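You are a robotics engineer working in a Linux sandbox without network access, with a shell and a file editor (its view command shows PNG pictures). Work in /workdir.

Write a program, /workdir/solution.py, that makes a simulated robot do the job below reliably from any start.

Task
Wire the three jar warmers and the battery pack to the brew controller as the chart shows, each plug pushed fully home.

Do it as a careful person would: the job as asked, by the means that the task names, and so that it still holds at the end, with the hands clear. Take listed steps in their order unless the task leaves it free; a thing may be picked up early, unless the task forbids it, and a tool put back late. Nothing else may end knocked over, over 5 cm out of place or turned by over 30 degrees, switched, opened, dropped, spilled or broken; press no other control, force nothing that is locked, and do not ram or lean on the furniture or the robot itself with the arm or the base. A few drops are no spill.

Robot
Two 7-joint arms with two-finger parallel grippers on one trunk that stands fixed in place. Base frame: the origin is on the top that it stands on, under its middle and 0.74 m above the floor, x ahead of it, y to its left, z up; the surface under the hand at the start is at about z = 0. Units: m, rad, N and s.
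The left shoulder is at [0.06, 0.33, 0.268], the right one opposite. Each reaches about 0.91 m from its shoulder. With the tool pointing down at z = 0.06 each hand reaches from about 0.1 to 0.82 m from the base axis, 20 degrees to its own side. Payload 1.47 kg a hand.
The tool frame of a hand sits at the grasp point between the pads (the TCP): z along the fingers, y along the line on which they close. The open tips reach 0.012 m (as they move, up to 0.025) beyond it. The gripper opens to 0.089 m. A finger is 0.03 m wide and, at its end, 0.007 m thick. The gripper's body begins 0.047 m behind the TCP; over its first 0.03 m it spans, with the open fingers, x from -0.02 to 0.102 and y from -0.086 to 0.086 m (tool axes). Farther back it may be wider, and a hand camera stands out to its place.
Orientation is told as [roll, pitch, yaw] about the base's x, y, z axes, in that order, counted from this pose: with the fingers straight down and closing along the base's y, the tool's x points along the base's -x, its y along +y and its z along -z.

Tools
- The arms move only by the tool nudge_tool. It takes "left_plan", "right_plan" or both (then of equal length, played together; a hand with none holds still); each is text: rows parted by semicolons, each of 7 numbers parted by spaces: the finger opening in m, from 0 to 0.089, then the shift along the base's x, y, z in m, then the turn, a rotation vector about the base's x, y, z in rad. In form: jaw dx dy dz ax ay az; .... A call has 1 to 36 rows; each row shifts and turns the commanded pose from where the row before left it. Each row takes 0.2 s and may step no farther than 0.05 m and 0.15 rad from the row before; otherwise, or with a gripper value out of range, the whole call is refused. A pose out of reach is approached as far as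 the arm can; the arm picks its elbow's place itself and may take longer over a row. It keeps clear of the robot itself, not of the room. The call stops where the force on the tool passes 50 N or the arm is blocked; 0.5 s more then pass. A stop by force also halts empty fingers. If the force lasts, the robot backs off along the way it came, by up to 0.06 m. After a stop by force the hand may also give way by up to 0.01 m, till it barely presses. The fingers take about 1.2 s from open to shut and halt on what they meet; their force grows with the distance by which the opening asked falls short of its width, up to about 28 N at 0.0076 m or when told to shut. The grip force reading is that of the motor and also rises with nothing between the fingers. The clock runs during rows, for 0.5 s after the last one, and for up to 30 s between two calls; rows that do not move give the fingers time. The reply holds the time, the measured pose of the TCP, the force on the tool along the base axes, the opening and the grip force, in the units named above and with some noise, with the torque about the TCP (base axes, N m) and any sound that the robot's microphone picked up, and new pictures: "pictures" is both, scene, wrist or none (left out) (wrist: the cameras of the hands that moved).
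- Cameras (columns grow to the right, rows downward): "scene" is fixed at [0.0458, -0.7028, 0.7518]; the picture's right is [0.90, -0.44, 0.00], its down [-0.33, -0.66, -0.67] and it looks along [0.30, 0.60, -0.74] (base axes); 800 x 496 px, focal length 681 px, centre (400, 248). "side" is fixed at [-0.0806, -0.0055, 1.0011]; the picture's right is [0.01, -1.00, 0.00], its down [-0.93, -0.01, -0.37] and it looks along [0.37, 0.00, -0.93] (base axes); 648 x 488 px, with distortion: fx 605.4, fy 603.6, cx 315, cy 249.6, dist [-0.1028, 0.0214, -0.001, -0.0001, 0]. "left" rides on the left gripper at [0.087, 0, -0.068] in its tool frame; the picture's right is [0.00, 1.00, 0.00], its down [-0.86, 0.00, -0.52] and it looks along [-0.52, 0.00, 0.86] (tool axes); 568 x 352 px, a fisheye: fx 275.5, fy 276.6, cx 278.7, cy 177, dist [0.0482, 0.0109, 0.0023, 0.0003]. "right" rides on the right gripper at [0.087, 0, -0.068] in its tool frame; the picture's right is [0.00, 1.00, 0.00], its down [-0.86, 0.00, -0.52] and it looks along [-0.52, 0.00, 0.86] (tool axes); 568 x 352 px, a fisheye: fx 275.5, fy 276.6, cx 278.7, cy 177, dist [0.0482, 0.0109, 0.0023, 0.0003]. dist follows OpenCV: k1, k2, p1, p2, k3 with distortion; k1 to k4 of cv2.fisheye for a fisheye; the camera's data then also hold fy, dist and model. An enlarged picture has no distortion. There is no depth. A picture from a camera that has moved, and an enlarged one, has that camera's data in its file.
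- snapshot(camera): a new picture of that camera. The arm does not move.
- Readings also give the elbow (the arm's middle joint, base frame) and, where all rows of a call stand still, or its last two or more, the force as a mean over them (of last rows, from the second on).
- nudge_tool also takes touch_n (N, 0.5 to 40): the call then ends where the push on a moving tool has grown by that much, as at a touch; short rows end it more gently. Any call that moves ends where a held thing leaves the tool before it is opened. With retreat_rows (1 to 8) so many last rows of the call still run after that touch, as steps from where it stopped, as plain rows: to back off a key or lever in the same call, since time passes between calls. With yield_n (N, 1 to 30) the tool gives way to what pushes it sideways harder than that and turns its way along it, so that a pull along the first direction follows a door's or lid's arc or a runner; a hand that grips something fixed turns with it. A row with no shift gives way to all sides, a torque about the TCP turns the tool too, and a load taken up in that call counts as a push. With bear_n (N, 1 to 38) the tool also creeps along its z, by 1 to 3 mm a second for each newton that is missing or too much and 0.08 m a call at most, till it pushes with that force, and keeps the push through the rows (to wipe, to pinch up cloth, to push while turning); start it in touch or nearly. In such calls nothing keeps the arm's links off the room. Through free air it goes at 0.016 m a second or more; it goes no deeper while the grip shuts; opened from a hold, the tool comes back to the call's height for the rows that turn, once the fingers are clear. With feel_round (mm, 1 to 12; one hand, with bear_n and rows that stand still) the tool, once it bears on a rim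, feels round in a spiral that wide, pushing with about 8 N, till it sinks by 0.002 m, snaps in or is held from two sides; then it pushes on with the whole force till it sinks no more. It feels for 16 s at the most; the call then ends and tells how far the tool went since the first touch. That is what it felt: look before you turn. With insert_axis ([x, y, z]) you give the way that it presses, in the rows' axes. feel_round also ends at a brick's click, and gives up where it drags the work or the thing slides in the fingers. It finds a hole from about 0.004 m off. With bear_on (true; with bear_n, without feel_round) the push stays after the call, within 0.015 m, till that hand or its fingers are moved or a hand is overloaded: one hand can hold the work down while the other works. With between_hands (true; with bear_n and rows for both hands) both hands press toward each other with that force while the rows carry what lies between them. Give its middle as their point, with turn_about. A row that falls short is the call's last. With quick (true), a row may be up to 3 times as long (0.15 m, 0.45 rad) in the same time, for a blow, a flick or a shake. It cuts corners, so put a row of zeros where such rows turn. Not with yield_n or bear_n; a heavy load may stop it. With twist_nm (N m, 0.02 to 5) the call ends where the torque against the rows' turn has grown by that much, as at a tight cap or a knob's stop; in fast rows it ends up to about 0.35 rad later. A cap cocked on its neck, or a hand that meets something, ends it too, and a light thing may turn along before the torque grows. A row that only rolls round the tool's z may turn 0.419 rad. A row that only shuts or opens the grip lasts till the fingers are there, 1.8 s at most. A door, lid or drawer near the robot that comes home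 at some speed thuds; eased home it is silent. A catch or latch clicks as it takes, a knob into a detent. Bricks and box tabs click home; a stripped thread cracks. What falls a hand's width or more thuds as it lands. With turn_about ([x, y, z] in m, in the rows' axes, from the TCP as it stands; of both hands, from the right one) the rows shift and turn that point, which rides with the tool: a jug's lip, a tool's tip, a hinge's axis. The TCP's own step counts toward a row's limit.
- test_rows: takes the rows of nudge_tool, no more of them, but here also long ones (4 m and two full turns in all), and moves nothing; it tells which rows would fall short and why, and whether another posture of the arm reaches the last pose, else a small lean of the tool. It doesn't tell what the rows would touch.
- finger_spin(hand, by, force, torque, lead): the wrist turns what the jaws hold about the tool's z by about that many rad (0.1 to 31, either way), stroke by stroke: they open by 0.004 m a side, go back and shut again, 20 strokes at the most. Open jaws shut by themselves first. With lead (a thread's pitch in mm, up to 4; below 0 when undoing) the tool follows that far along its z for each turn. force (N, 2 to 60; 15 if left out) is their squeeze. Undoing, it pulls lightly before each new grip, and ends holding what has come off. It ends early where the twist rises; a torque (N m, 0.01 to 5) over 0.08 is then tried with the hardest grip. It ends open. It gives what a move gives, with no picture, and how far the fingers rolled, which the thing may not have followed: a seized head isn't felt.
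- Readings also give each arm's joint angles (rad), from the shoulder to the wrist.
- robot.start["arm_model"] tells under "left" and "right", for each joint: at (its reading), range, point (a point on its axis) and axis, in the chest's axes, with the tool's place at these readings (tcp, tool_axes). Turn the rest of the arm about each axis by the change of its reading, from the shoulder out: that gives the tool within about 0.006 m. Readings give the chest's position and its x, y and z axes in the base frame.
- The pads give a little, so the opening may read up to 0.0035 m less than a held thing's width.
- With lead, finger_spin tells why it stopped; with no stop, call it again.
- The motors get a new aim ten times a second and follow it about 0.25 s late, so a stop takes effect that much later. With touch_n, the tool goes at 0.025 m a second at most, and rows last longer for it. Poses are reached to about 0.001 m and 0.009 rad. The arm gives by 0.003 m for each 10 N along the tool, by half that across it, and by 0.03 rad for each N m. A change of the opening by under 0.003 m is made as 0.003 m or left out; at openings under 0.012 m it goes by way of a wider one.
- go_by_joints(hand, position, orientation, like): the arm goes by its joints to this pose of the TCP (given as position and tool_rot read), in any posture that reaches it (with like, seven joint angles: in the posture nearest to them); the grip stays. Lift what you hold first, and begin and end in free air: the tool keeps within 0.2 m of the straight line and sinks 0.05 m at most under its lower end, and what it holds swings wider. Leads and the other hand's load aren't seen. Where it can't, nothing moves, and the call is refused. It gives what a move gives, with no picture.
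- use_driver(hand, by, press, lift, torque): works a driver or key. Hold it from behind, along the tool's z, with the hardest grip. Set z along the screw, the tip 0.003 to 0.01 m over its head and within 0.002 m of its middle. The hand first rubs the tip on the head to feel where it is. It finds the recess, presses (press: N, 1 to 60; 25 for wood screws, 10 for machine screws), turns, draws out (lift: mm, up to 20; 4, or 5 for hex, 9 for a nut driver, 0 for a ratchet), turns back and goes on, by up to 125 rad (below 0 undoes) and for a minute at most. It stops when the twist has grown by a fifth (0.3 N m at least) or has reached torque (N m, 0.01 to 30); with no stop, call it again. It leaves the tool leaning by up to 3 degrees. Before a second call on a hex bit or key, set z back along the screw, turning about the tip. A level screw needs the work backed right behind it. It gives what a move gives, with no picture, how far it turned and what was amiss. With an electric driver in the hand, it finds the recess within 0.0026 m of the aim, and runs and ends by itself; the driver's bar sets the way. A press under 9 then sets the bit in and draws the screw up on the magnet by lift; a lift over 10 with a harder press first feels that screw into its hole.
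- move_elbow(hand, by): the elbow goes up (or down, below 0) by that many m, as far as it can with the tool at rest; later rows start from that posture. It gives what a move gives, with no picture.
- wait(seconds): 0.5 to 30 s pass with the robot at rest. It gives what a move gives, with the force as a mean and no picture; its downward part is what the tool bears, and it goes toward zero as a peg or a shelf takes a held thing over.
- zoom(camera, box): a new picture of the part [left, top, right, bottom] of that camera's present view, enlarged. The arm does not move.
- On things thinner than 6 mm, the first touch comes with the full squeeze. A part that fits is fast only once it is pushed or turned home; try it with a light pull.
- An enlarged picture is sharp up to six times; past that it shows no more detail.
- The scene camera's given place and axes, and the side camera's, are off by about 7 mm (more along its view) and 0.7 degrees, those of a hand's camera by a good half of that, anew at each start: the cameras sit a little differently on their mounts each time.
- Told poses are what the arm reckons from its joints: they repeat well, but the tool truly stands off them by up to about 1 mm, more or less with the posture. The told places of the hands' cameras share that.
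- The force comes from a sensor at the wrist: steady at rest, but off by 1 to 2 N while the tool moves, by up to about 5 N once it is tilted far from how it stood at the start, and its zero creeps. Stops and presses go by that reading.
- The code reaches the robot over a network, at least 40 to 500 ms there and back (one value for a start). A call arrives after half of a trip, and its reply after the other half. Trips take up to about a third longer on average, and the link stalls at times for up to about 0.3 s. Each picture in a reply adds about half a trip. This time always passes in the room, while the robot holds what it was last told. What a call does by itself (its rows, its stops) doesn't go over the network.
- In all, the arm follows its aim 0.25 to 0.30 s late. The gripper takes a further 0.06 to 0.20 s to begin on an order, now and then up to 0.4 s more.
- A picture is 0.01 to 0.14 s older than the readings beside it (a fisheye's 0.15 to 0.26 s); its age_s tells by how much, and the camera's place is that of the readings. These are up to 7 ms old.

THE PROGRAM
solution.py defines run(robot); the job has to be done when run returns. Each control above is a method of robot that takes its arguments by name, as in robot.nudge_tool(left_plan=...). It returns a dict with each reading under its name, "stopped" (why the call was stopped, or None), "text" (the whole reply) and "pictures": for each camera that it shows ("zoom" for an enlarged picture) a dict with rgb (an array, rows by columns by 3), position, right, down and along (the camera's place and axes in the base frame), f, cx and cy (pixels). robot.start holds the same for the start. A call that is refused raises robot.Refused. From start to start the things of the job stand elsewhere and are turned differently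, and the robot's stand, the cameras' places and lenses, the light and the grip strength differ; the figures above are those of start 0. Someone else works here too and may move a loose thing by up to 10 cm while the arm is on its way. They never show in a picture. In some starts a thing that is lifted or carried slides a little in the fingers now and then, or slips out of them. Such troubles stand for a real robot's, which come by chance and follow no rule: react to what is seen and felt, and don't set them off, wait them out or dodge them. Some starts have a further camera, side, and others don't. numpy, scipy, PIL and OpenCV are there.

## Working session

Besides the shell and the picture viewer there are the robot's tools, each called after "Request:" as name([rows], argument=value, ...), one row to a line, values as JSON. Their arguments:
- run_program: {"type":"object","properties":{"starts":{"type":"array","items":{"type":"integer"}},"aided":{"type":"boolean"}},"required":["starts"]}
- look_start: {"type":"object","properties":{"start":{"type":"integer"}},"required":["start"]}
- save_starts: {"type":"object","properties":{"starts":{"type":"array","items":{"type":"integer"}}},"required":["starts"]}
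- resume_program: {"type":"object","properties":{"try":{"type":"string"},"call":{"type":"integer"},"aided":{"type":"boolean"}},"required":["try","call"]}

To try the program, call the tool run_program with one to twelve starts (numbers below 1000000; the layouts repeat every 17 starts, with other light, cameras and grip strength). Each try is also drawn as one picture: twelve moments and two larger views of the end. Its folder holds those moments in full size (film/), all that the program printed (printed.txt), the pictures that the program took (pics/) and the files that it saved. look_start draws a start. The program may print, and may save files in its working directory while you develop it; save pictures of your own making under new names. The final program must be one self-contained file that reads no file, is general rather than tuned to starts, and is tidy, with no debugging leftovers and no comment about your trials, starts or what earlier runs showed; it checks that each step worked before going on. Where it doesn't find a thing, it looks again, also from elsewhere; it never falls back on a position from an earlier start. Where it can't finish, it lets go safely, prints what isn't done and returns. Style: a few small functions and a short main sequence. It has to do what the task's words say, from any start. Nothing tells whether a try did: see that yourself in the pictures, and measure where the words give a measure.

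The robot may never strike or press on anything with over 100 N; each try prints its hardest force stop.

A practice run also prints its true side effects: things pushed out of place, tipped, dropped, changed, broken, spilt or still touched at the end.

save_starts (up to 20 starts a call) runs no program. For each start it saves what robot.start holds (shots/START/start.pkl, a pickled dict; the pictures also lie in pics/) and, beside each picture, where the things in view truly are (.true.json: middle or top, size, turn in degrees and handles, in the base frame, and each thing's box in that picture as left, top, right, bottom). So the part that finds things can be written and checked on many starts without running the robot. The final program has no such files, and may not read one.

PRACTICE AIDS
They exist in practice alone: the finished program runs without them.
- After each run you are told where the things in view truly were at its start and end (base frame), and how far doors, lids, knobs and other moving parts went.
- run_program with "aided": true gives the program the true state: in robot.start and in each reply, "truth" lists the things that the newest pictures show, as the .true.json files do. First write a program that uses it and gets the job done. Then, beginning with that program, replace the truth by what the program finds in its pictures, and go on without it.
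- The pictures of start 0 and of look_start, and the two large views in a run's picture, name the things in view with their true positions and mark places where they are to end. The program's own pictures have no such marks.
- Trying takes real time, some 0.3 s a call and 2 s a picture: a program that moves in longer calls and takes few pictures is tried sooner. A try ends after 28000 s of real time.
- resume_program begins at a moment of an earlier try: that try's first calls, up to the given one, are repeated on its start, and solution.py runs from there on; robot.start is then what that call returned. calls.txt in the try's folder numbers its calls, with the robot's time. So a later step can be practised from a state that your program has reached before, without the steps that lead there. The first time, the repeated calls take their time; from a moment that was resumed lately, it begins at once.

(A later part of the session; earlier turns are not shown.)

```bash
cd /workdir && cat src/a_core.py src/b_calib.py src/c_devices.py
```

```text
"""Wire the jar warmers and the battery pack to the brew controller as the chart shows."""
import itertools
from dataclasses import dataclass

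import cv2
import numpy as np
from scipy.ndimage import map_coordinates
from scipy.optimize import least_squares
from scipy.spatial.transform import Rotation

UP = np.array([0.0, 0.0, 1.0])
TOOL_DOWN = np.diag([-1.0, 1.0, -1.0])
SHOULDER = np.array([0.06, 0.33, 0.268])
CAMERA_IN_TOOL = np.array([0.087, 0.0, -0.068])
CAMERA_PITCH = 0.545          # angle between the fingers and the hand camera's axis


class Trouble(Exception):
    """A step did not work."""


def unit(v):
    return v / np.linalg.norm(v, axis=-1, keepdims=True)


def turn(vector):
    return Rotation.from_rotvec(vector).as_matrix()


def heading(angle):
    return np.array([np.cos(angle), np.sin(angle), 0.0])


def wrap(angle):
    return (angle + np.pi) % (2 * np.pi) - np.pi


def attitude(angles):
    """Tool axes for [roll, pitch, yaw]."""
    return Rotation.from_euler("xyz", angles).as_matrix() @ TOOL_DOWN


# ---------------------------------------------------------------- cameras

class View:
    """A picture with its camera model, corrected by the camera's mount (turn, shift) and colour gain."""

    def __init__(self, picture, mount=np.zeros(6), gain=np.ones(3)):
        self.picture = picture
        self.rgb = np.float32(picture["rgb"] * gain)
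        told = np.column_stack([picture["right"], picture["down"], picture["along"]])
        told = Rotation.from_matrix(told).as_matrix()
        self.axes = told @ turn(mount[:3])
        self.origin = np.asarray(picture["position"]) + told @ mount[3:]
        self.focal = np.array([picture["f"], picture.get("fy", picture["f"])])
        self.centre = np.array([picture["cx"], picture["cy"]]) - 0.5
        self.fisheye = picture["dist"] if picture.get("model") == "fisheye" else None

    def _stretch(self, angle):
        return 1 + sum(k * angle ** (2 * i + 2) for i, k in enumerate(self.fisheye))

    def pixels(self, points):
        local = (np.asarray(points) - self.origin) @ self.axes
        if self.fisheye is None:
            flat = local[..., :2] / np.maximum(local[..., 2:], 1e-4)
        else:
            radius = np.linalg.norm(local[..., :2], axis=-1, keepdims=True) + 1e-12
            angle = np.arctan2(radius, local[..., 2:])
            flat = local[..., :2] / radius * angle * self._stretch(angle)
        return flat * self.focal + self.centre

    def rays(self, pixels):
        flat = (np.asarray(pixels, float) - self.centre) / self.focal
        depth = np.ones_like(flat[..., :1])
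        if self.fisheye is not None:
            radius = angle = np.linalg.norm(flat, axis=-1, keepdims=True) + 1e-12
            for _ in range(8):
                angle = radius / self._stretch(angle)
            flat, depth = flat / radius * np.sin(angle), np.cos(angle)
        return unit(np.concatenate([flat, depth], -1)) @ self.axes.T

    def sample(self, points):
        """The colours at which a grid of points appears; black outside the picture."""
        at = np.clip(self.pixels(points), -9, 9999).astype(np.float32)
        return cv2.remap(self.rgb, at[..., 0], at[..., 1], cv2.INTER_LINEAR)


# ---------------------------------------------------------------- arms

class Hand:
    """One arm, with the pose last commanded and the last readings."""

    def __init__(self, robot, name):
        self.robot, self.name = robot, name
        self.side = 1 if name == "left" else -1
        self.mount, self.gain = np.zeros(6), np.ones(3)
        self.lens = View(robot.start["pictures"][name])
        self.angles, self.held = np.zeros(3), None
        self.read(robot.start, adopt=True)
        self.jaw = min(self.width, 0.089)

    def read(self, reply, adopt=False):
        self.measured = np.array(reply[self.name + "_position"])
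        self.axes = attitude(reply[self.name + "_tool_rot"])
        self.width = reply[self.name + "_gripper_width"]
        self.force = np.array(reply[self.name + "_contact_force"])
        if adopt:
            self.position = self.measured
            self.angles = self.angles + wrap(np.array(reply[self.name + "_tool_rot"]) - self.angles)

    def go(self, position=None, angles=None, jaw=None, **options):
        return move([(self, position, angles, jaw)], **options)

    def pose_for(self, held, plug):
        """The pose at which a plug that sits in the tool as `held` stands as `plug`, the wrist short of its stop."""
        axes = plug.axes @ held.axes.T
        position, angles = plug.front - axes @ held.front, Rotation.from_matrix(axes @ TOOL_DOWN).as_euler("xyz")
        stop = np.arctan2(position[1] - SHOULDER[1] * self.side, position[0] - SHOULDER[0])
        angles[2] = stop + self.side * (self.side * (angles[2] - stop) % (2 * np.pi))
        return position, angles

    def can_reach(self, *poses):
        """Whether the arm can go through these poses from where it is."""
        rows, path = [], [(self.position, self.angles), *poses]
        for start, end in zip(path, path[1:]):
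            rows += steps(start, end, self.jaw, 4 + int(abs(end[1] - start[1]).max() * 2), eased=False)
        text = self.robot.test_rows(**{self.name + "_plan": "; ".join(rows)})["text"]
        return "short" not in text

    def rest(self):
        """To the waiting place, with the elbow up and the wrist free to turn either way."""
        self.position, self.angles = np.array([0.33, 0.3 * self.side, 0.36]), UP * self.side * np.pi / 2
        self.read(self.robot.go_by_joints(hand=self.name, position=self.position.tolist(), orientation=self.angles.tolist(),
                                          like=[0.1, -0.7, 0, 2.3, 0, 1.55, -1.45]), adopt=True)

    def look(self, point=None, field=0.62):
        """An enlarged picture round a point, field rad to each side."""
        self.lens = View(self.lens.picture | self.camera_pose(), self.mount)
        height, width = self.lens.rgb.shape[:2]
        half = min(field * self.lens.focal[0], height / 2)
        middle = self.lens.centre if point is None else self.lens.pixels(point)
        x, y = np.clip(middle, half, [width - half, height - half])
        box = [int(x - half), int(y - half), int(x + half), int(y + half)]
        return View(self.robot.zoom(camera=self.name, box=box)["pictures"]["zoom"], self.mount, self.gain)

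    def camera_pose(self):
        right, down, along = (self.axes @ turn([0, -CAMERA_PITCH, 0]) @ turn(UP * np.pi / 2)).T
        return dict(position=self.measured + self.axes @ CAMERA_IN_TOOL, right=right, down=down, along=along)


def steps(start, end, jaw, count, eased=True):
    """Rows from one pose to another, easing in and out so that a hanging plug stays still."""
    share = np.linspace(0, 1, count + 1)
    if eased and count > 3:
        share = share - np.sin(2 * np.pi * share) / (2 * np.pi)
    places, angles = (a + np.outer(share, b - a) for a, b in zip(start, end))
    turns = Rotation.from_euler("xyz", angles)
    rows = np.hstack([np.diff(places, axis=0), (turns[1:] * turns[:-1].inv()).as_rotvec()])
    return [" ".join(f"{v:.5f}" for v in (jaw, *row)) for row in rows]


def move(goals, seconds=0.0, **options):
    """Take hands together to their goals (hand, position, angles, jaw); None keeps a value."""
    goals = [(hand, hand.position if p is None else np.array(p, float),
              hand.angles if a is None else np.array(a, float), hand.jaw if j is None else j)
             for hand, p, a, j in goals]
    need = max(max(np.linalg.norm(p - hand.position) / 0.024, np.linalg.norm(a - hand.angles) / 0.065)
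               for hand, p, a, _ in goals)
    count = int(np.ceil(max(need, seconds / 0.2, 1)))
    plans = {hand.name + "_plan": steps((hand.position, hand.angles), (p, a), j, count) for hand, p, a, j in goals}
    for first in range(0, count, 36):
        reply = goals[0][0].robot.nudge_tool(
            **{key: "; ".join(rows[first:first + 36]) for key, rows in plans.items()}, **options)
        if reply["stopped"]:
            break
    short = False
    for hand, p, a, j in goals:
        hand.position, hand.angles, hand.jaw = p, a, j
        hand.read(reply)
        astray = max(np.linalg.norm(hand.measured - p), 0.1 * np.abs(hand.axes - attitude(a)).max())
        hand.read(reply, adopt=astray > 0.002 or bool(reply["stopped"]))
        short |= astray > 0.01
    if short and not options:
        raise Trouble(f"a hand fell short of its goal ({reply['stopped']})")
    return reply


def camera_over(eye, target, yaw):
    """The tool pose that puts the hand camera at eye, tipped toward target in the plane of that yaw."""
    sight = np.asarray(target, float) - eye
    angles = np.array([0, CAMERA_PITCH - np.arctan2(sight @ heading(yaw), -sight[2]), yaw])
    return eye - attitude(angles) @ CAMERA_IN_TOOL, angles


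# ---------------------------------------------------------------- maps and calibration

class Patch:
    """A level rectangle of the room as a picture: up is the direction `facing`, as a reader sees it."""

    def __init__(self, middle, facing, depth, width, step):
        self.step, self.shape = step, (int(depth / step), int(width / step))
        self.right, self.down = heading(facing - np.pi / 2) * step, -heading(facing) * step
        self.corner = middle - (self.right * (self.shape[1] - 1) + self.down * (self.shape[0] - 1)) / 2
        self.points = self.place(np.dstack(np.meshgrid(np.arange(self.shape[1]), np.arange(self.shape[0]))))

    def place(self, pixels):
        pixels = np.asarray(pixels, float)
        return self.corner + pixels[..., :1] * self.right + pixels[..., 1:] * self.down


def unhidden(view, points):
    """Which points are inside the picture and clear of the open fingers."""
    at = view.pixels(points)
    inside = ((at > 2) & (at < np.array(view.rgb.shape[1::-1]) - 3)).all(-1)
    across, down = np.moveaxis((at - view.centre) / view.focal, -1, 0)
    return inside & ((down < 0.15) | (np.abs(across) < 0.3))


def grey(rgb):
    return rgb.astype(np.float32).mean(-1)


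def blur(image, sigma):
    return cv2.GaussianBlur(image.astype(np.float32), (0, 0), sigma)


def coloured(rgb, colour):
    """How much each pixel is of a lead's colour or of the table's: above 0 where it is."""
    red, green, blue = np.moveaxis(blur(rgb, 0.7) + 8, -1, 0)
    cool, ruddy = (blue - red) / (blue + red), (red - green) / (red + green)
    tests = dict(red=(ruddy - (green - blue) / (green + blue) - 0.125,), blue=(cool - 0.08,),
                 white=(cool + 0.135, 0.12 - cool, 0.3 * np.log(blue / 115)),
                 wood=(-0.15 - cool, 0.25 - ruddy, 0.3 * np.log(red / 50)))
    return np.min(tests[colour], 0)


def balance(views):
    """The gain that gives the table top its usual colour in a camera's views."""
    points = Patch(np.array([0.2, 0, 0]), 0, 0.4, 0.9, 0.01).points
    return np.array(PAINT["wood"]) / np.median(np.vstack([view.sample(points)[unhidden(view, points)] for view in views]), 0)


def meet(origins, rays, weights=None):
    """The point nearest to rays (..., view, 3) and each ray's miss, as an angle."""
    across = np.eye(3) - rays[..., :, None] * rays[..., None, :]
    if weights is not None:
        across = across * weights[..., None, None]
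    point = np.linalg.solve(across.sum(-3) + 1e-9 * np.eye(3), (across @ origins[..., None]).sum(-3))[..., 0]
    return point, (across @ unit(point[..., None, :] - origins)[..., None])[..., 0]


def peak(scores):
    """The highest score and its place (column, row), to a fraction of a pixel."""
    row, column = np.array(np.unravel_index(scores[1:-1, 1:-1].argmax(), np.array(scores.shape) - 2)) + 1
    lines = scores[row, column - 1:column + 2], scores[row - 1:row + 2, column]
    shift = [np.clip((a - c) / min(2 * (a - 2 * b + c), -1e-9), -0.5, 0.5) for a, b, c in lines]
    return scores[row, column], np.array([column, row]) + shift


def track_corners(views, half=9, reach=18):
    """Pixels (corner, view, 2) of corners followed through the views, NaN where not found."""
    patch = Patch(np.array([0.29, -0.04, 0.025]), 0, 0.42, 0.8, 0.0008)
    maps = [blur(np.sqrt(grey(view.sample(patch.points))), 0.8) for view in views]
    tracks, wide = [], half + reach
    for source, origin in zip(maps, views):
        mask = cv2.erode(unhidden(origin, patch.points).astype(np.uint8), np.ones((2 * wide + 1,) * 2), borderValue=0)
        for x, y in cv2.goodFeaturesToTrack(source, 70, 0.03, 12, mask=mask, blockSize=9)[:, 0].astype(int):
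            mark = source[y - half:y + half + 1, x - half:x + half + 1]
            found = np.full((len(views), 2), np.nan)
            for k, view in enumerate(views):
                area = maps[k][y - wide:y + wide + 1, x - wide:x + wide + 1]
                score, at = peak(cv2.matchTemplate(area, mark, cv2.TM_CCOEFF_NORMED))
                point = patch.place(at + [x - reach, y - reach])
                if score > 0.88 and unhidden(view, point):
                    found[k] = view.pixels(point)
            if np.isfinite(found[:, 0]).sum() >= 3:
                tracks.append(found)
    return np.array(tracks)


def fit_mounts(views, owners):
    """How each hand's camera sits off its told place, from things seen in many views."""
    tracks = track_corners(views)
    seen = np.isfinite(tracks[..., 0]).astype(float)
    local = np.stack([view.rays(np.nan_to_num(tracks[:, k])) @ view.axes for k, view in enumerate(views)], 1)
    axes, origins = np.array([view.axes for view in views]), np.array([view.origin for view in views])

    def misses(mounts):
        each = mounts.reshape(-1, 6)[owners]
        rays = np.einsum("vij,nvj->nvi", axes @ turn(each[:, :3]), local)
        return meet(origins + np.einsum("vij,vj->vi", axes, each[:, 3:]), rays, seen)[1]

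    mounts = np.zeros(12)
    for tolerance in (0.006, 0.003, 0.002):
        mounts = least_squares(lambda m: np.append(misses(m)[seen > 0], m * 0.05), mounts,
                               loss="cauchy", f_scale=tolerance / 3, x_scale=0.005).x
        for _ in range(3):
            miss = np.linalg.norm(misses(mounts), axis=2)
            seen[(miss > tolerance) & (miss == miss.max(1, keepdims=True))] = 0
        seen[seen.sum(1) < 3] = 0
    if min(seen[:, owners == k].sum() for k in (0, 1)) < 100:
        raise Trouble("too few marks were seen to calibrate the hand cameras")
    return mounts.reshape(-1, 6)


# ---------------------------------------------------------------- devices

PAINT = dict(wood=(150, 120, 86), case=(55, 62, 58), red=(190, 75, 65), blue=(85, 115, 190),
             white=(190, 190, 180), text=(125, 130, 125))
RINGS = dict(red=(7.3, 7.3), blue=(5.3, 5.3), white=(14.0, 6.5))


@dataclass
class Face:
    """A device's top in mm, x to the right and y to the back: boxes (paint, x, y, width, depth), sockets."""
    height: float
    boxes: tuple
    sockets: dict


CONTROLLER = Face(0.032, (("case", 21, 21.6, 246, 58), ("red", -51, 0, 94, 12), ("blue", 51, 0, 94, 12),
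                          ("white", 123, 0, 37.5, 12)),
                  {("red", 1): (-83, 35.2), ("red", 2): (-51, 35.2), ("red", 3): (-19, 35.2),
                   ("blue", 1): (19, 35.2), ("blue", 2): (51, 35.2), ("blue", 3): (83, 35.2),
                   ("white", 0): (123, 35.2)})
WARMER = Face(0.028, (("case", 0, 7.5, 88, 54), ("red", -22, 0, 38, 9.5), ("blue", 22, 0, 38, 9.5),
                      ("text", 0, -12.7, 56, 11.5)), {("red", 0): (-22, 16.7), ("blue", 0): (22, 16.7)})
BATTERY = Face(0.034, (("case", 30, 16.5, 106, 52), ("white", 0, 0, 41, 13), ("text", 50, 27, 58, 6)),
               {("white", 0): (0, 23.8)})


@dataclass
class Device:
    face: Face
    origin: np.ndarray
    facing: float
    sockets: dict = None

    def spot(self, right, back):
        return self.origin + (heading(self.facing - np.pi / 2) * right + heading(self.facing) * back) / 1000

    def outside(self, points, box):
        """How far points lie outside one of the face's boxes, in mm."""
        offset = (points - self.spot(*box[1:3])) * 1000
        return np.maximum(abs(offset @ heading(self.facing - np.pi / 2)) - box[3] / 2,
                          abs(offset @ heading(self.facing)) - box[4] / 2)


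def composite(views, points):
    """One map from many views: at each point a colour of middling brightness, so that glare drops out."""
    maps = np.array([view.sample(points) for view in views], np.float32)
    bright = np.where([unhidden(view, points) for view in views], maps.sum(-1), np.inf)
    rank = (np.isfinite(bright).sum(0) * 0.4).astype(int)
    choice = np.take_along_axis(np.argsort(bright, 0), rank[None], 0)
    return np.take_along_axis(maps, choice[..., None], 0)[0]


def tints(rgb):
    """Colour apart from brightness, which counts for little."""
    red, green, blue = np.moveaxis(rgb.astype(np.float32) + 10, -1, 0)
    total = red + green + blue
    return np.dstack([(red - blue) / total, (red - green) / total, 0.07 * np.log(total)])


def likeness(image, face, facing, step):
    """For each pixel of a map, how well the face fits with the middle of its case there."""
    device, case = Device(face, np.zeros(3), facing), face.boxes[0]
    points = Patch(device.spot(*case[1:3]), 0, case[4] / 1000 + 0.02, case[3] / 1000 + 0.016, step).points
    model = np.full(points.shape, PAINT["wood"], np.float32)
    for box in face.boxes:
        model[device.outside(points, box) < 0] = PAINT[box[0]]
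    rows, columns = np.array(model.shape[:2]) // 2
    padded = cv2.copyMakeBorder(image, rows, rows, columns, columns, cv2.BORDER_REPLICATE)
    return cv2.matchTemplate(tints(padded), tints(model), cv2.TM_CCOEFF_NORMED)[:image.shape[0], :image.shape[1]]


def locate_socket(views, guess, facing, colour):
    """The middle of a socket: its light ring is sought in each view and the lines of sight meet."""
    half = np.array(RINGS[colour]) / 2
    model = Patch(np.zeros(3), 0, (half[1] + 2.5) / 500, (half[0] + 2.5) / 500, 0.00025)
    across, back = abs(model.points[..., 1]) * 1000, abs(model.points[..., 0]) * 1000
    off = np.maximum(across - half[0], back - half[1]) if colour == "white" else np.hypot(across, back) - half[0]
    ring = (np.exp(-(off / 0.7) ** 2) - 0.25 * (off < 0)).astype(np.float32)
    patch = Patch(guess, facing, model.shape[0] * model.step + 0.017, model.shape[1] * model.step + 0.017, model.step)
    sights = []
    for view in views:
        score, at = peak(cv2.matchTemplate(grey(view.sample(patch.points)), ring, cv2.TM_CCOEFF_NORMED))
        if score > 0.55 and unhidden(view, guess):
            sights.append((view.origin, unit(patch.place(at + (np.array(ring.shape[::-1]) - 1) / 2) - view.origin)))
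    while len(sights) >= 3:
        point, miss = meet(*map(np.array, zip(*sights)))
        miss = np.linalg.norm(miss, axis=1)
        if miss.max() < 0.003 and abs(point[2] - guess[2]) < 0.006:
            return point
        del sights[miss.argmax()]
    raise Trouble(f"a {colour} socket was not seen clearly")


def find_devices(views):
    """The controller, the battery pack and the three warmers, with their sockets."""
    patch = Patch(np.array([0.33, -0.05, 0.031]), 0, 0.42, 0.86, 0.0015)
    image, free = composite(views, patch.points), np.ones(patch.shape, bool)
    facings, devices = np.radians(np.arange(-12, 13, 1.5)), []
    for face, count in ((CONTROLLER, 1), (BATTERY, 1), (WARMER, 3)):
        scores = np.array([likeness(image, face, facing, patch.step) for facing in facings])
        for _ in range(count):
            k, row, column = np.unravel_index((scores * free).argmax(), scores.shape)
            device = Device(face, np.append(patch.points[row, column, :2], face.height), facings[k])
            device.origin = device.spot(*-np.array(face.boxes[0][1:3]))
            free &= device.outside(patch.points, face.boxes[0]) > 35
            device.sockets = {key: locate_socket(views, device.spot(*at), device.facing, key[0])
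                              for key, at in face.sockets.items()}
            device.origin += np.mean([device.sockets[key] - device.spot(*at) for key, at in face.sockets.items()], 0)
            devices.append(device)
    return devices
```

```bash
cd /workdir && cat src/d_chart.py src/e_plugs.py src/f_survey.py
```

```text
# ---------------------------------------------------------------- chart

def words(ink, gap):
    """The words of a line of print (ink from 0 to 1), left to right, each cut to its outline."""
    columns = np.flatnonzero(ink.max(0) > 0.5)
    found = []
    for run in np.split(columns, np.flatnonzero(np.diff(columns) > gap) + 1) if len(columns) else ():
        word = ink[:, run[0]:run[-1] + 1]
        rows = np.flatnonzero(word.max(1) > 0.5)
        found.append(word[rows[0]:rows[-1] + 1])
    return found


def resemblance(word, views, device, right, back, height):
    """How well a word matches what is printed, height mm tall, at a spot on a device."""
    rows = 24
    columns = rows * word.shape[1] / word.shape[0]
    step = height / 1000 / rows
    points = Patch(device.spot(right, back), device.facing, (rows + 16) * step, (1.15 * columns + 24) * step, step).points
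    models = [blur(np.pad(cv2.resize(word, (int(columns * stretch), rows)), ((0, 0), (4, 4))), 0.8)
              for stretch in np.arange(0.85, 1.16, 0.03)]
    maps = [blur(grey(view.sample(points)), 0.8) for view in views]
    return max(cv2.matchTemplate(image, model, cv2.TM_CCOEFF_NORMED).max() for image in maps for model in models)


def chart_rows(rgb, colour):
    """For each lead of a colour drawn on the chart: the name to its left and the number to its right."""
    _, labels, stats, _ = cv2.connectedComponentsWithStats((coloured(rgb, colour) > 0).astype(np.uint8))
    rows = []
    for k in np.flatnonzero(stats[1:, cv2.CC_STAT_WIDTH] > 50) + 1:
        y, x = np.nonzero(labels == k)
        slope, length = np.polyfit(x, y, 1)[0], np.ptp(x)
        level = y - slope * (x - x.mean())
        if not (4 < length / np.ptp(level) < 11 and np.mean(abs(x - x.mean()) > 0.31 * length) > 0.5):
            continue
        along, down = np.meshgrid(np.arange(-2.4, 1.8, 0.004) * length, np.arange(-0.08, 0.08, 0.004) * length)
        line = cv2.remap(grey(rgb), np.float32(x.mean() + along), np.float32(level.mean() + slope * along + down), 2)
        ink = np.clip(1.4 * (1 - line / np.percentile(line, 80)), 0, 1)
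        left, right = words(ink[:, along[0] < -0.55 * length], 9), words(ink[:, along[0] > 0.55 * length], 9)
        if min(len(left), len(right)) >= 2:
            rows.append((left[-2], right[1]))
    return rows


def pair_off(words_read, views, spots):
    """For each word the index of the spot where it is printed, if all fit clearly."""
    table = np.array([[resemblance(word, views, *spot) for spot in spots] for word in words_read])
    if len(table) != len(spots) or len(set(table.argmax(1))) < len(spots) or table.max(1).min() < 0.75:
        raise Trouble("the chart could not be read")
    return table.argmax(1)


def read_chart(view, views, controller, warmers):
    """The wires that the chart asks for: (colour, warmer, number of the controller's socket)."""
    names = [(warmer, 0, -12.5, 11.5) for warmer in warmers]
    wires = []
    for colour in ("red", "blue"):
        digits = [(controller, CONTROLLER.sockets[colour, n][0], 14.5, 13) for n in (1, 2, 3)]
        rows = chart_rows(np.ascontiguousarray(view.rgb[::-1, ::-1]), colour)
        wires += [(colour, warmers[k], n + 1) for k, n in zip(pair_off([row[0] for row in rows], views, names),
                                                             pair_off([row[1] for row in rows], views, digits))]
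    return wires


# ---------------------------------------------------------------- plugs

BODY = dict(red=(0.013, 0.013, 0.028), blue=(0.013, 0.013, 0.028), white=(0.018, 0.009, 0.027))
ROUNDING = 0.0025
ON_TABLE = np.array([0.01, 0.0003, 0.01, 0.01, 0.3, 0.01])
PIN = dict(red=0.009, blue=0.014, white=0.009)
EDGES = np.array([np.roll([a, b, t], k + 1) for k in range(3) for a in (-1, 1) for b in (-1, 1)
                  for t in np.linspace(-0.99, 0.99, 9 if k == 2 else 4)])


@dataclass
class Plug:
    """A plug: the middle of its body's front, and its axes (across, through, toward the tip) as columns."""
    colour: str
    front: np.ndarray
    axes: np.ndarray

    def along(self, distance):
        return self.front + self.axes[:, 2] * distance

    def moved(self, change):
        """Shifted and turned about its middle, in its own axes."""
        axes = self.axes @ turn(change[3:])
        return Plug(self.colour, self.along(-0.014) + self.axes @ change[:3] + axes[:, 2] * 0.014, axes)

    def carried(self, position, axes):
        """From a tool's frame into the base frame."""
        return Plug(self.colour, position + axes @ self.front, axes @ self.axes)

    def outline(self, view):
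        """Pixels along the body's edges, and which of them lie on its outline, clear of cable and pin."""
        half = np.array(BODY[self.colour]) / 2
        local = EDGES * (half - ROUNDING) - UP * half[2]
        sight = (view.origin - self.front) @ self.axes - local
        rim = ((sight * EDGES > 0) & (abs(EDGES) == 1)).sum(1) == 1
        aside = abs((local * unit(np.cross(sight, UP))).sum(1))
        rim &= (EDGES[:, 2] > -1) | (aside > 0.0035)
        rim &= (EDGES[:, 2] < 1) | (aside > 0.006) | (self.colour != "white")
        return view.pixels(self.front + local @ self.axes.T), rim


def disc(size):
    return cv2.getStructuringElement(cv2.MORPH_ELLIPSE, (size, size))


def edge_distance(view, colour):
    """For each pixel, how far it lies outside the things of a colour, as an angle."""
    mask = np.uint8(cv2.resize(coloured(view.rgb, colour), None, fx=2, fy=2) > 0)
    outside, inside = (cv2.distanceTransform(m, cv2.DIST_L2, 5) for m in (1 - mask, mask))
    return cv2.resize(outside - inside + mask - 0.5, view.rgb.shape[1::-1], interpolation=cv2.INTER_AREA) / 2 / view.focal[0]


def fit_plug(views, guess, doubt, rolls=(0,)):
    """The plug pose whose outline fits the views, and the share of the outline that does.

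    doubt tells how far the guess may be off along and about each of its axes."""
    fields = [edge_distance(view, guess.colour) * np.linalg.norm(guess.front - view.origin) for view in views]

    def misses(change):
        found = []
        for view, field in zip(views, fields):
            at, rim = guess.moved(change).outline(view)
            found.append(np.where(rim, map_coordinates(field, at.T[::-1], float, order=1, mode="nearest") + ROUNDING, np.nan))
        return np.concatenate(found)

    def residuals(change, scale):
        miss = np.nan_to_num(misses(change)) / scale
        return np.append(np.sign(miss) * np.sqrt(np.log1p(miss ** 2)), change / doubt)

    fits = []
    for roll in rolls:
        change = np.array([0, 0, 0, 0, 0, roll], float)
        for scale in (0.003, 0.0012, 0.0005):
            result = least_squares(residuals, change, x_scale=[0.001] * 3 + [0.06] * 3, args=(scale,), max_nfev=25)
            change = result.x
        fits.append((result.cost, tuple(change)))
    change = np.array(min(fits)[1])
    miss = misses(change)
    return guess.moved(change), np.mean(abs(miss[np.isfinite(miss)]) < 0.0009)


def lying_plugs(view, colour, devices):
    """The plugs of a colour that lie on the table, each with whether its lead lies uncovered."""
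    patch = Patch(np.array([0.33, view.origin[1], 0.007]), 0, 0.72, 0.7, 0.001)
    rgb, seen = view.sample(patch.points), unhidden(view, patch.points)
    for device in devices:
        lifted = patch.points + (view.origin - patch.points) * (device.origin[2] - 0.007) / (view.origin[2] - 0.007)
        seen &= device.outside(lifted, device.face.boxes[0]) > 2
    mask, wood = np.uint8((coloured(rgb, colour) > 0) & seen), coloured(rgb, "wood") > 0
    leads = cv2.connectedComponents(mask)[1]
    count, blobs = cv2.connectedComponents(cv2.morphologyEx(mask, cv2.MORPH_OPEN, disc(9)))
    found = []
    for k in range(1, count):
        blob = np.uint8(blobs == k)
        middle, size, angle = cv2.minAreaRect(cv2.findNonZero(blob))
        around = cv2.dilate(blob, disc(19)) > cv2.dilate(blob, disc(5))
        if not (9 < min(size) < 28 and 21 < max(size) < 55 and wood[around].mean() > 0.45):
            continue
        middle, way = patch.place(middle), heading(-np.radians(angle) - np.pi / 2 * (size[0] > size[1]))
        lead = leads[blob > 0][0]
        offsets = patch.points[leads == lead] - middle
        cable = offsets[(np.linalg.norm(offsets, axis=1) < 0.05) & (abs(offsets @ np.cross(UP, way)) < 0.012)] @ way
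        way *= -np.sign(np.sum(cable[abs(cable) > 0.022]) or 1)
        front = middle * [1, 1, 0] + way * 0.013 + UP * BODY[colour][1] / 2
        plug, fit = fit_plug([view], Plug(colour, front, np.column_stack([np.cross(UP, way), UP, way])), ON_TABLE)
        if fit > 0.6:
            found.append((plug, lead))
    return [(plug, sum(other == lead for _, other in found) == 2) for plug, lead in found]


# ---------------------------------------------------------------- survey

# Camera place, point looked at and yaw for the left hand; the right hand's are their mirror images.
SURVEY = (((0.44, 0.15, 0.40), (0.28, 0.15, 0), np.pi), ((0.31, 0.17, 0.36), (0.31, 0.0, 0), np.pi / 2),
          ((0.33, 0.12, 0.45), (0.33, 0.16, 0), np.pi / 2), ((0.27, 0.15, 0.27), (0.27, 0.08, 0), np.pi / 2),
          ((0.13, 0.14, 0.37), (0.32, 0.14, 0), 0), ((0.15, 0.14, 0.22), (0.31, 0.14, 0), 0))


def survey(hands, middle):
    """Look at the table from all sides of a line y = middle and calibrate the hand cameras."""
    views = []
    for eye, target, yaw in SURVEY:
        move([(hand, *camera_over(*np.array([eye, target]) * [1, hand.side, 1] + [0, middle, 0], yaw * hand.side), 0.089)
              for hand in hands])
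        views += [hand.look() for hand in hands]
    views = [View(view.picture) for view in views]
    owners = np.arange(len(views)) % 2
    for k, (hand, mount) in enumerate(zip(hands, fit_mounts(views, owners))):
        hand.mount, hand.gain = mount, balance(views[k::2])
    return [View(view.picture, hands[k].mount, hands[k].gain) for view, k in zip(views, owners)]


def study_chart(hands, views, controller, warmers):
    """Read the chart behind the warmers, from other places if need be."""
    hand, middle = hands[0], np.mean([warmer.origin for warmer in warmers], 0)
    hands[1].rest()
    for back, aside in ((0.09, 0), (0.12, -0.07), (0.12, 0.07), (0.16, 0), (0.05, 0)):
        hand.go(*camera_over(middle + [-back, aside, 0.3], middle + [0.24, aside, 0.15], 0))
        try:
            return read_chart(hand.look(), views, controller, warmers)
        except Trouble as trouble:
            print(trouble)
    raise Trouble("the chart could not be read")
```

```bash
cd /workdir && cat src/g_take.py dev/e8.py dev/e10.py dev/e6.py dev/state.py dev/dbg.py dev/mk.sh
```

```text
# ---------------------------------------------------------------- taking a lead

TIP = np.array([0.015, 0, 0.025])     # a corner of the nearly shut fingers in the tool frame
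LEAN = 0.58                           # between the fingers and a plug that is held for plugging in
HANG = np.array([0.33, 0, 0.23])      # where the free plug is to hang
HULL = np.array([(x, y, z) for x, wide, z in ((-0.02, 0.06, -0.05), (0.02, 0.06, -0.05), (-0.04, 0.07, -0.11),
                                              (0.04, 0.07, -0.11), (0.06, 0.015, -0.047), (0.102, 0.018, -0.047))
                 for y in (-wide, 0, wide)])


def grip(colour, lean, front, quarters=0):
    """A plug in the tool frame, its tip leaning toward the camera and the fingers on its sides or faces."""
    return Plug(colour, front, turn([0, lean, 0]) @ turn(UP * (quarters - 1) * np.pi / 2))


def clearance(pose, posts):
    """How near the hand comes to upright posts (x, y, radius, top)."""
    points, posts = pose[0] + HULL @ attitude(pose[1]).T, np.array(posts)
    beside = np.linalg.norm(points[:, None, :2] - posts[:, :2], axis=2) - posts[:, 2]
    return np.maximum(beside, points[:, 2:] - posts[:, 3]).min()


def pick_pose(hand, plug, tilt):
    """The pose for gripping a lying plug with the hand tilted back over its cord, and the plug in that grip."""
    held = grip(plug.colour, np.pi / 2 - tilt, np.zeros(3))
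    corner = TIP * [-1, 1, 1]
    held.front = corner + held.axes @ [0, plug.front[2] - 0.0015, 0.03 - 0.018 * tilt]
    return hand.pose_for(held, plug), held


def pick(hand, plug, tilt):
    """Grip a lying plug."""
    (position, angles), held = pick_pose(hand, plug, tilt)
    width = BODY[plug.colour][0]
    hand.go(position + UP * 0.07, angles, width + 0.018)
    hand.go(position + UP * 0.016, seconds=1)
    if hand.go(position, seconds=1, touch_n=8)["stopped"]:
        raise Trouble("the fingers met something on the way down")
    hand.go(jaw=0)
    if abs(hand.width - width) > 0.003:
        raise Trouble("the plug was not gripped")
    hand.held = held


def hanging_plug(views, colour, near):
    """The plug that hangs near a point, with the share of its outline that fits."""
    span = np.arange(-0.08, 0.081, 0.002)
    points = near + np.stack(np.meshgrid(span, span, span), -1).reshape(-1, 3)
    score = np.zeros(len(points))
    for view in views:
        depth = -map_coordinates(edge_distance(view, colour), view.pixels(points).T[::-1], order=1)
        depth *= np.linalg.norm(points - view.origin, axis=1)
        score += np.minimum(depth, 0.006) - np.maximum(depth - 0.011, 0)
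    middle = points[score > score.max() - 0.0005].mean(0)
    guess = Plug(colour, middle - UP * 0.014, TOOL_DOWN @ turn(UP * np.pi / 2))
    return fit_plug(views, guess, np.array([0.01, 0.01, 0.01, 0.3, 0.3, 10]),
                    (0, 0.5, 1) if colour != "white" else (0, 0.8, 1.6, 2.4))


def holding(hand, lift=0.0):
    """The pose from which the lead's other plug hangs at HANG, or higher by lift."""
    angles = np.array([0, 1.05, hand.side * np.pi / 2])
    plug = hand.held.carried(np.zeros(3), attitude(angles))
    half_bend = np.arccos(plug.axes[2, 2]) / 2
    sag = 0.058 * (heading(angles[2]) * np.sin(half_bend) - UP * np.cos(half_bend)) - UP * 0.279
    return HANG + UP * lift - plug.along(-0.037) - sag, angles


def aside(hand):
    return HANG + [0.04, 0.13 * hand.side, 0.17], np.array([0, 1.05, hand.side * np.pi / 2])


def catch(catcher, holder):
    """Grip the plug that hangs below the holder, so that it points out past the fingertips."""
    colour, near = holder.held.colour, HANG + UP * 0.014
    poses = [camera_over(near - heading(yaw) * 0.19 + UP * 0.08, near - UP * 0.03, yaw)
             for yaw in (-0.65 * catcher.side, 0.2 * catcher.side)]
    backs, views = [], []
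    for pose in poses:
        move([(catcher, *pose, 0.089), (holder, *holding(holder, 0.07), None)], seconds=2)
        backs.append(catcher.look(near, 0.42))
    holder.go(*holding(holder), seconds=2)
    catcher.robot.wait(seconds=5)
    for pose in poses[::-1]:
        catcher.go(*pose)
        views.append(catcher.look(near, 0.42))
    keep(f'hang_{catcher.robot.n}', dict(colour=colour, mount=catcher.mount, gain=catcher.gain, truth=truth(catcher.robot, colour),
         backs=[v.picture for v in backs[::-1]], views=[v.picture for v in views]))
    plug, fit = hanging_plug(views, colour, near)
    front = TIP * [0.2, 1, 1] + turn([0, LEAN, 0]) @ UP * 0.0106
    held = min((grip(colour, LEAN, front, q) for q in range(4)), key=lambda g: abs(catcher.pose_for(g, plug)[1][2]))
    position, angles = catcher.pose_for(held, plug)
    print('catch', fit, plug.front, plug.axes[:, 2], position, angles, truth(catcher.robot, colour))
    catcher.go(position - heading(angles[2]) * 0.04, angles, 0.045)
    catcher.go(position, seconds=1.2)
    catcher.go(jaw=0)
    catcher.look(plug.front, 0.3)
    if catcher.width < 0.006:
        raise Trouble("the hanging plug was missed")
    catcher.held = held
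    print('caught', catcher.width, truth(catcher.robot, colour))
    holder.go(*aside(holder), seconds=2)
    move([(hand, HANG + [0, 0.115 * hand.side, 0.07], [0, -LEAN, 0], None) for hand in (catcher, holder)])


def let_hang(hand, holder):
    """Lower a plug until it all but hangs from the other hand, and let it go."""
    move([(holder, *aside(holder), None), (hand, HANG + [-0.01, 0, 0.06], [0, -LEAN, 0], None)])
    holder.go(*holding(holder), seconds=2)
    hand.robot.snapshot(camera='scene')
    hand.go(jaw=0.05)
    hand.go(hand.position + [-0.06, 0, 0.01], seconds=1.5)
    hand.held = None


def upright(hand, socket, yaw):
    """The pose at which the held plug stands home in a socket."""
    angles = np.array([0, -np.arctan2(*hand.held.axes[::2, 2]), yaw])
    return socket - attitude(angles) @ hand.held.front, angles


def plug_in(hand, socket, yaw):
    position, angles = upright(hand, socket, yaw)
    hand.go(position + UP * (PIN[hand.held.colour] + 0.003), angles)
    hand.look(socket, 0.3)
    print('hover', socket, truth(hand.robot, hand.held.colour))
    hand.go(seconds=1, bear_n=25, feel_round=5, insert_axis=[0, 0, -1])
    print('in', hand.measured - position)
    hand.look(socket, 0.3)
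    print(truth(hand.robot, hand.held.colour))
    hand.go(jaw=hand.width + 0.005)
    hand.go(hand.position - heading(yaw) * 0.015 + UP * 0.05, seconds=1.2)
    hand.go(hand.position + UP * 0.15)
    hand.held = None
def fetch(hands,ds,colour,k):
    P,C=hands[k],hands[1-k]
    eye=np.array([0.33,ds[0].origin[1]+(0.28 if k==0 else -0.3),0.45])
    P.go(*camera_over(eye,eye*[1,1,0],P.side*np.pi/2),0.089)
    L=lying_plugs(P.look(),colour,ds)
    plug=min(L,key=lambda pu:abs(pu[0].front[0]-0.33))[0]
    tilt=0.26 if colour=='white' else 0.5
    (pos,ang),held=pick_pose(P,plug,tilt)
    P.go(*camera_over(plug.along(-0.03)*[1,1,0]+UP*0.26,plug.along(-0.03),ang[2]))
    L=lying_plugs(P.look(),colour,ds)
    plug=min(L,key=lambda pu:np.linalg.norm(pu[0].front-plug.front))[0]
    pick(P,plug,tilt)
    P.go(P.position*[1,1,0]+UP*0.56,seconds=5)
    P.go(*holding(P,0.07),seconds=4.2)
    catch(C,P); let_hang(P,C); catch(P,C)
def run(robot):
    hands,ds,S=restore(robot,'009_start0')
    warmers=sorted(ds[2:],key=lambda w:-w.origin[1])
    for colour,k,w,n in (('red',0,1,1),('blue',0,1,1)):
        fetch(hands,ds,colour,k)
        sw,sc=warmers[w].sockets[colour,0],ds[0].sockets[colour,n]
        K,W=hands if colour=='red' else hands[::-1]
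        pos,ang=upright(W,sw,0)
        move([(W,pos+UP*0.15,ang,None),(K,pos+[0,0.21*K.side,0.17],ang,None)],seconds=2)
        move([(W,pos+UP*0.04,ang,None),(K,pos+[0,0.21*K.side,0.1],ang,None)],seconds=2)
        robot.snapshot(camera='scene')
        plug_in(W,sw,0); W.go(np.array([0.33,0.3*W.side,0.36]),UP*W.side*np.pi/2)
        pos,ang=upright(K,sc,0)
        K.go(pos+UP*0.1,ang,seconds=2)
        robot.snapshot(camera='scene')
        plug_in(K,sc,0)
        for h in hands: h.rest()
        robot.snapshot(camera='scene')
def run(robot):
    hands=[Hand(robot,'left'),Hand(robot,'right')]
    move([(h,np.append(h.position[:2],0.37),None,None) for h in hands])
    for h in hands[::-1]: h.rest()
    views=survey(hands,-0.07)
    ds=find_devices(views)
    for h in hands: h.rest()
    keep('survey',dict(mounts=[h.mount for h in hands],gains=[h.gain for h in hands],devices=[(d.origin,d.facing,d.sockets) for d in ds]))
    C,P=hands; colour='white'
    eye=np.array([ds[1].origin[0]+0.1,ds[1].origin[1]-0.05,0.4])
    P.go(*camera_over(eye,eye*[1,1,0],P.side*np.pi/2),0.089)
    L=lying_plugs(P.look(),colour,ds); print([(p.front,u) for p,u in L])
    plug=max(L,key=lambda pu:pu[0].front[0])[0]
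    tilt=0.26
    (pos,ang),held=pick_pose(P,plug,tilt)
    P.go(*camera_over(plug.along(-0.03)*[1,1,0]+UP*0.26,plug.along(-0.03),ang[2]))
    L=lying_plugs(P.look(),colour,ds); print([(p.front,u) for p,u in L])
    plug=min(L,key=lambda pu:np.linalg.norm(pu[0].front-plug.front))[0]
    pick(P,plug,tilt)
    P.go(P.position*[1,1,0]+UP*0.56,seconds=5)
    P.go(*holding(P,0.07),seconds=4.2)
    global hanging_plug
    def hanging_plug(*a): raise Trouble('stop')
    try: catch(C,P)
    except Trouble: pass
def run(robot):
    hands=[Hand(robot,'left'),Hand(robot,'right')]
    move([(h,np.append(h.position[:2],0.37),None,None) for h in hands])
    for h in hands[::-1]: h.rest()
    views=survey(hands,-0.07)
    controller,battery,*warmers=find_devices(views)
    wires=study_chart(hands,views,controller,warmers)
    hands[0].rest()
    print([(c,round(w.origin[1],3),n) for c,w,n in wires])
    _pk.dump(dict(mounts=[h.mount for h in hands],gains=[h.gain for h in hands],
        devices=[(d.origin,d.facing,d.sockets) for d in (controller,battery,*warmers)]),open('survey.pkl','wb'))
    for x in (0.2,0.42):
        move([(h,*camera_over(np.array([x,0.30*h.side,0.5]),[x,0.36*h.side,0],h.side*np.pi/2),None) for h in hands])
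        for h in hands: h.look()
    for h in hands: h.rest()


# ======== dev state helpers
def restore(robot, folder):
    S=_pk.load(open(f'/workdir/runs/{folder}/survey.pkl','rb'))
    if 'left' not in robot.start.get('pictures',{}) or 'right' not in robot.start['pictures']:
        robot.start=dict(robot.wait(seconds=0.5)); robot.start['pictures']={n:robot.snapshot(camera=n)['pictures'][n] for n in ('left','right')}
    hands=[Hand(robot,'left'),Hand(robot,'right')]
    for h,m,g in zip(hands,S['mounts'],S['gains']): h.mount,h.gain=m,g
    ds=[Device(f,*d) for f,d in zip((CONTROLLER,BATTERY,WARMER,WARMER,WARMER),S['devices'])]
    return hands,ds,S
def keep(name,obj): _pk.dump(obj,open(name+'.pkl','wb'))
def truth(robot,colour):
    return [(t['centre'],t.get('yaw'),t.get('tilt')) for t in getattr(robot,'truth',[]) if t['name']==colour+' plug' and t['centre'][2]>0.012]


# ======== development wrapper (not part of the final program)
import pickle as _pk, time as _time
_out=open('log.txt','w',buffering=1)
def print(*a,**k): _out.write(' '.join(str(x) for x in a)+'\n')
class _Log:
    def __init__(s, robot):
        s._r=robot; s.start=robot.start; s.Refused=robot.Refused; s.n=0; s.t=0; s.last=robot.start
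    def __getattr__(s, name):
        fn=getattr(s._r,name)
        def call(**kw):
            s.n+=1; t0=_time.time()
            rep=fn(**kw)
            if 't' in rep: s.t=rep['t']; s.last=rep
            if name in('zoom','snapshot'): print(f'  [{s.n}] {name} {kw.get("camera")}'); 
            elif 'left_position' in rep:
                o={k:v for k,v in kw.items() if not k.endswith('_plan')}
                txt=''
                for h in('left','right'):
                    if h+'_plan' in kw or kw.get('hand')==h:
                        txt+=f" {h[0].upper()} p{rep[h+'_position']} r{rep[h+'_tool_rot']} f{rep[h+'_contact_force']} w{rep[h+'_gripper_width']}/{rep[h+'_finger_force']} q{[round(v,2) for v in rep[h+'_joint angles']]}"
                extra=[l for l in rep['text'].split('\n') if not l.startswith(('stops so','t:','left_','right_','chest','left joints','right joints'))]
                print(f'  [{s.n}] t={s.t} {name}{txt} {o or ""} {extra or ""}')
            else: print(f'  [{s.n}] {name}: {rep["text"][:400]}')
            if 'truth' in rep: s.truth=rep['truth']
            return rep
        return call
_run=run
def run(robot):
    np.set_printoptions(precision=4,suppress=True,linewidth=200)
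    try: return _run(_Log(robot))
    except Exception:
        import traceback; print(traceback.format_exc()); raise
#!/bin/bash
# usage: dev/mk.sh main.py [nodebug]
cd /workdir
cat src/[a-y]*.py $1 > solution.py; [ -z "$2" ] && cat dev/state.py >> solution.py
[ -z "$2" ] && cat dev/dbg.py >> solution.py
python -m py_compile solution.py && wc -l solution.py
```

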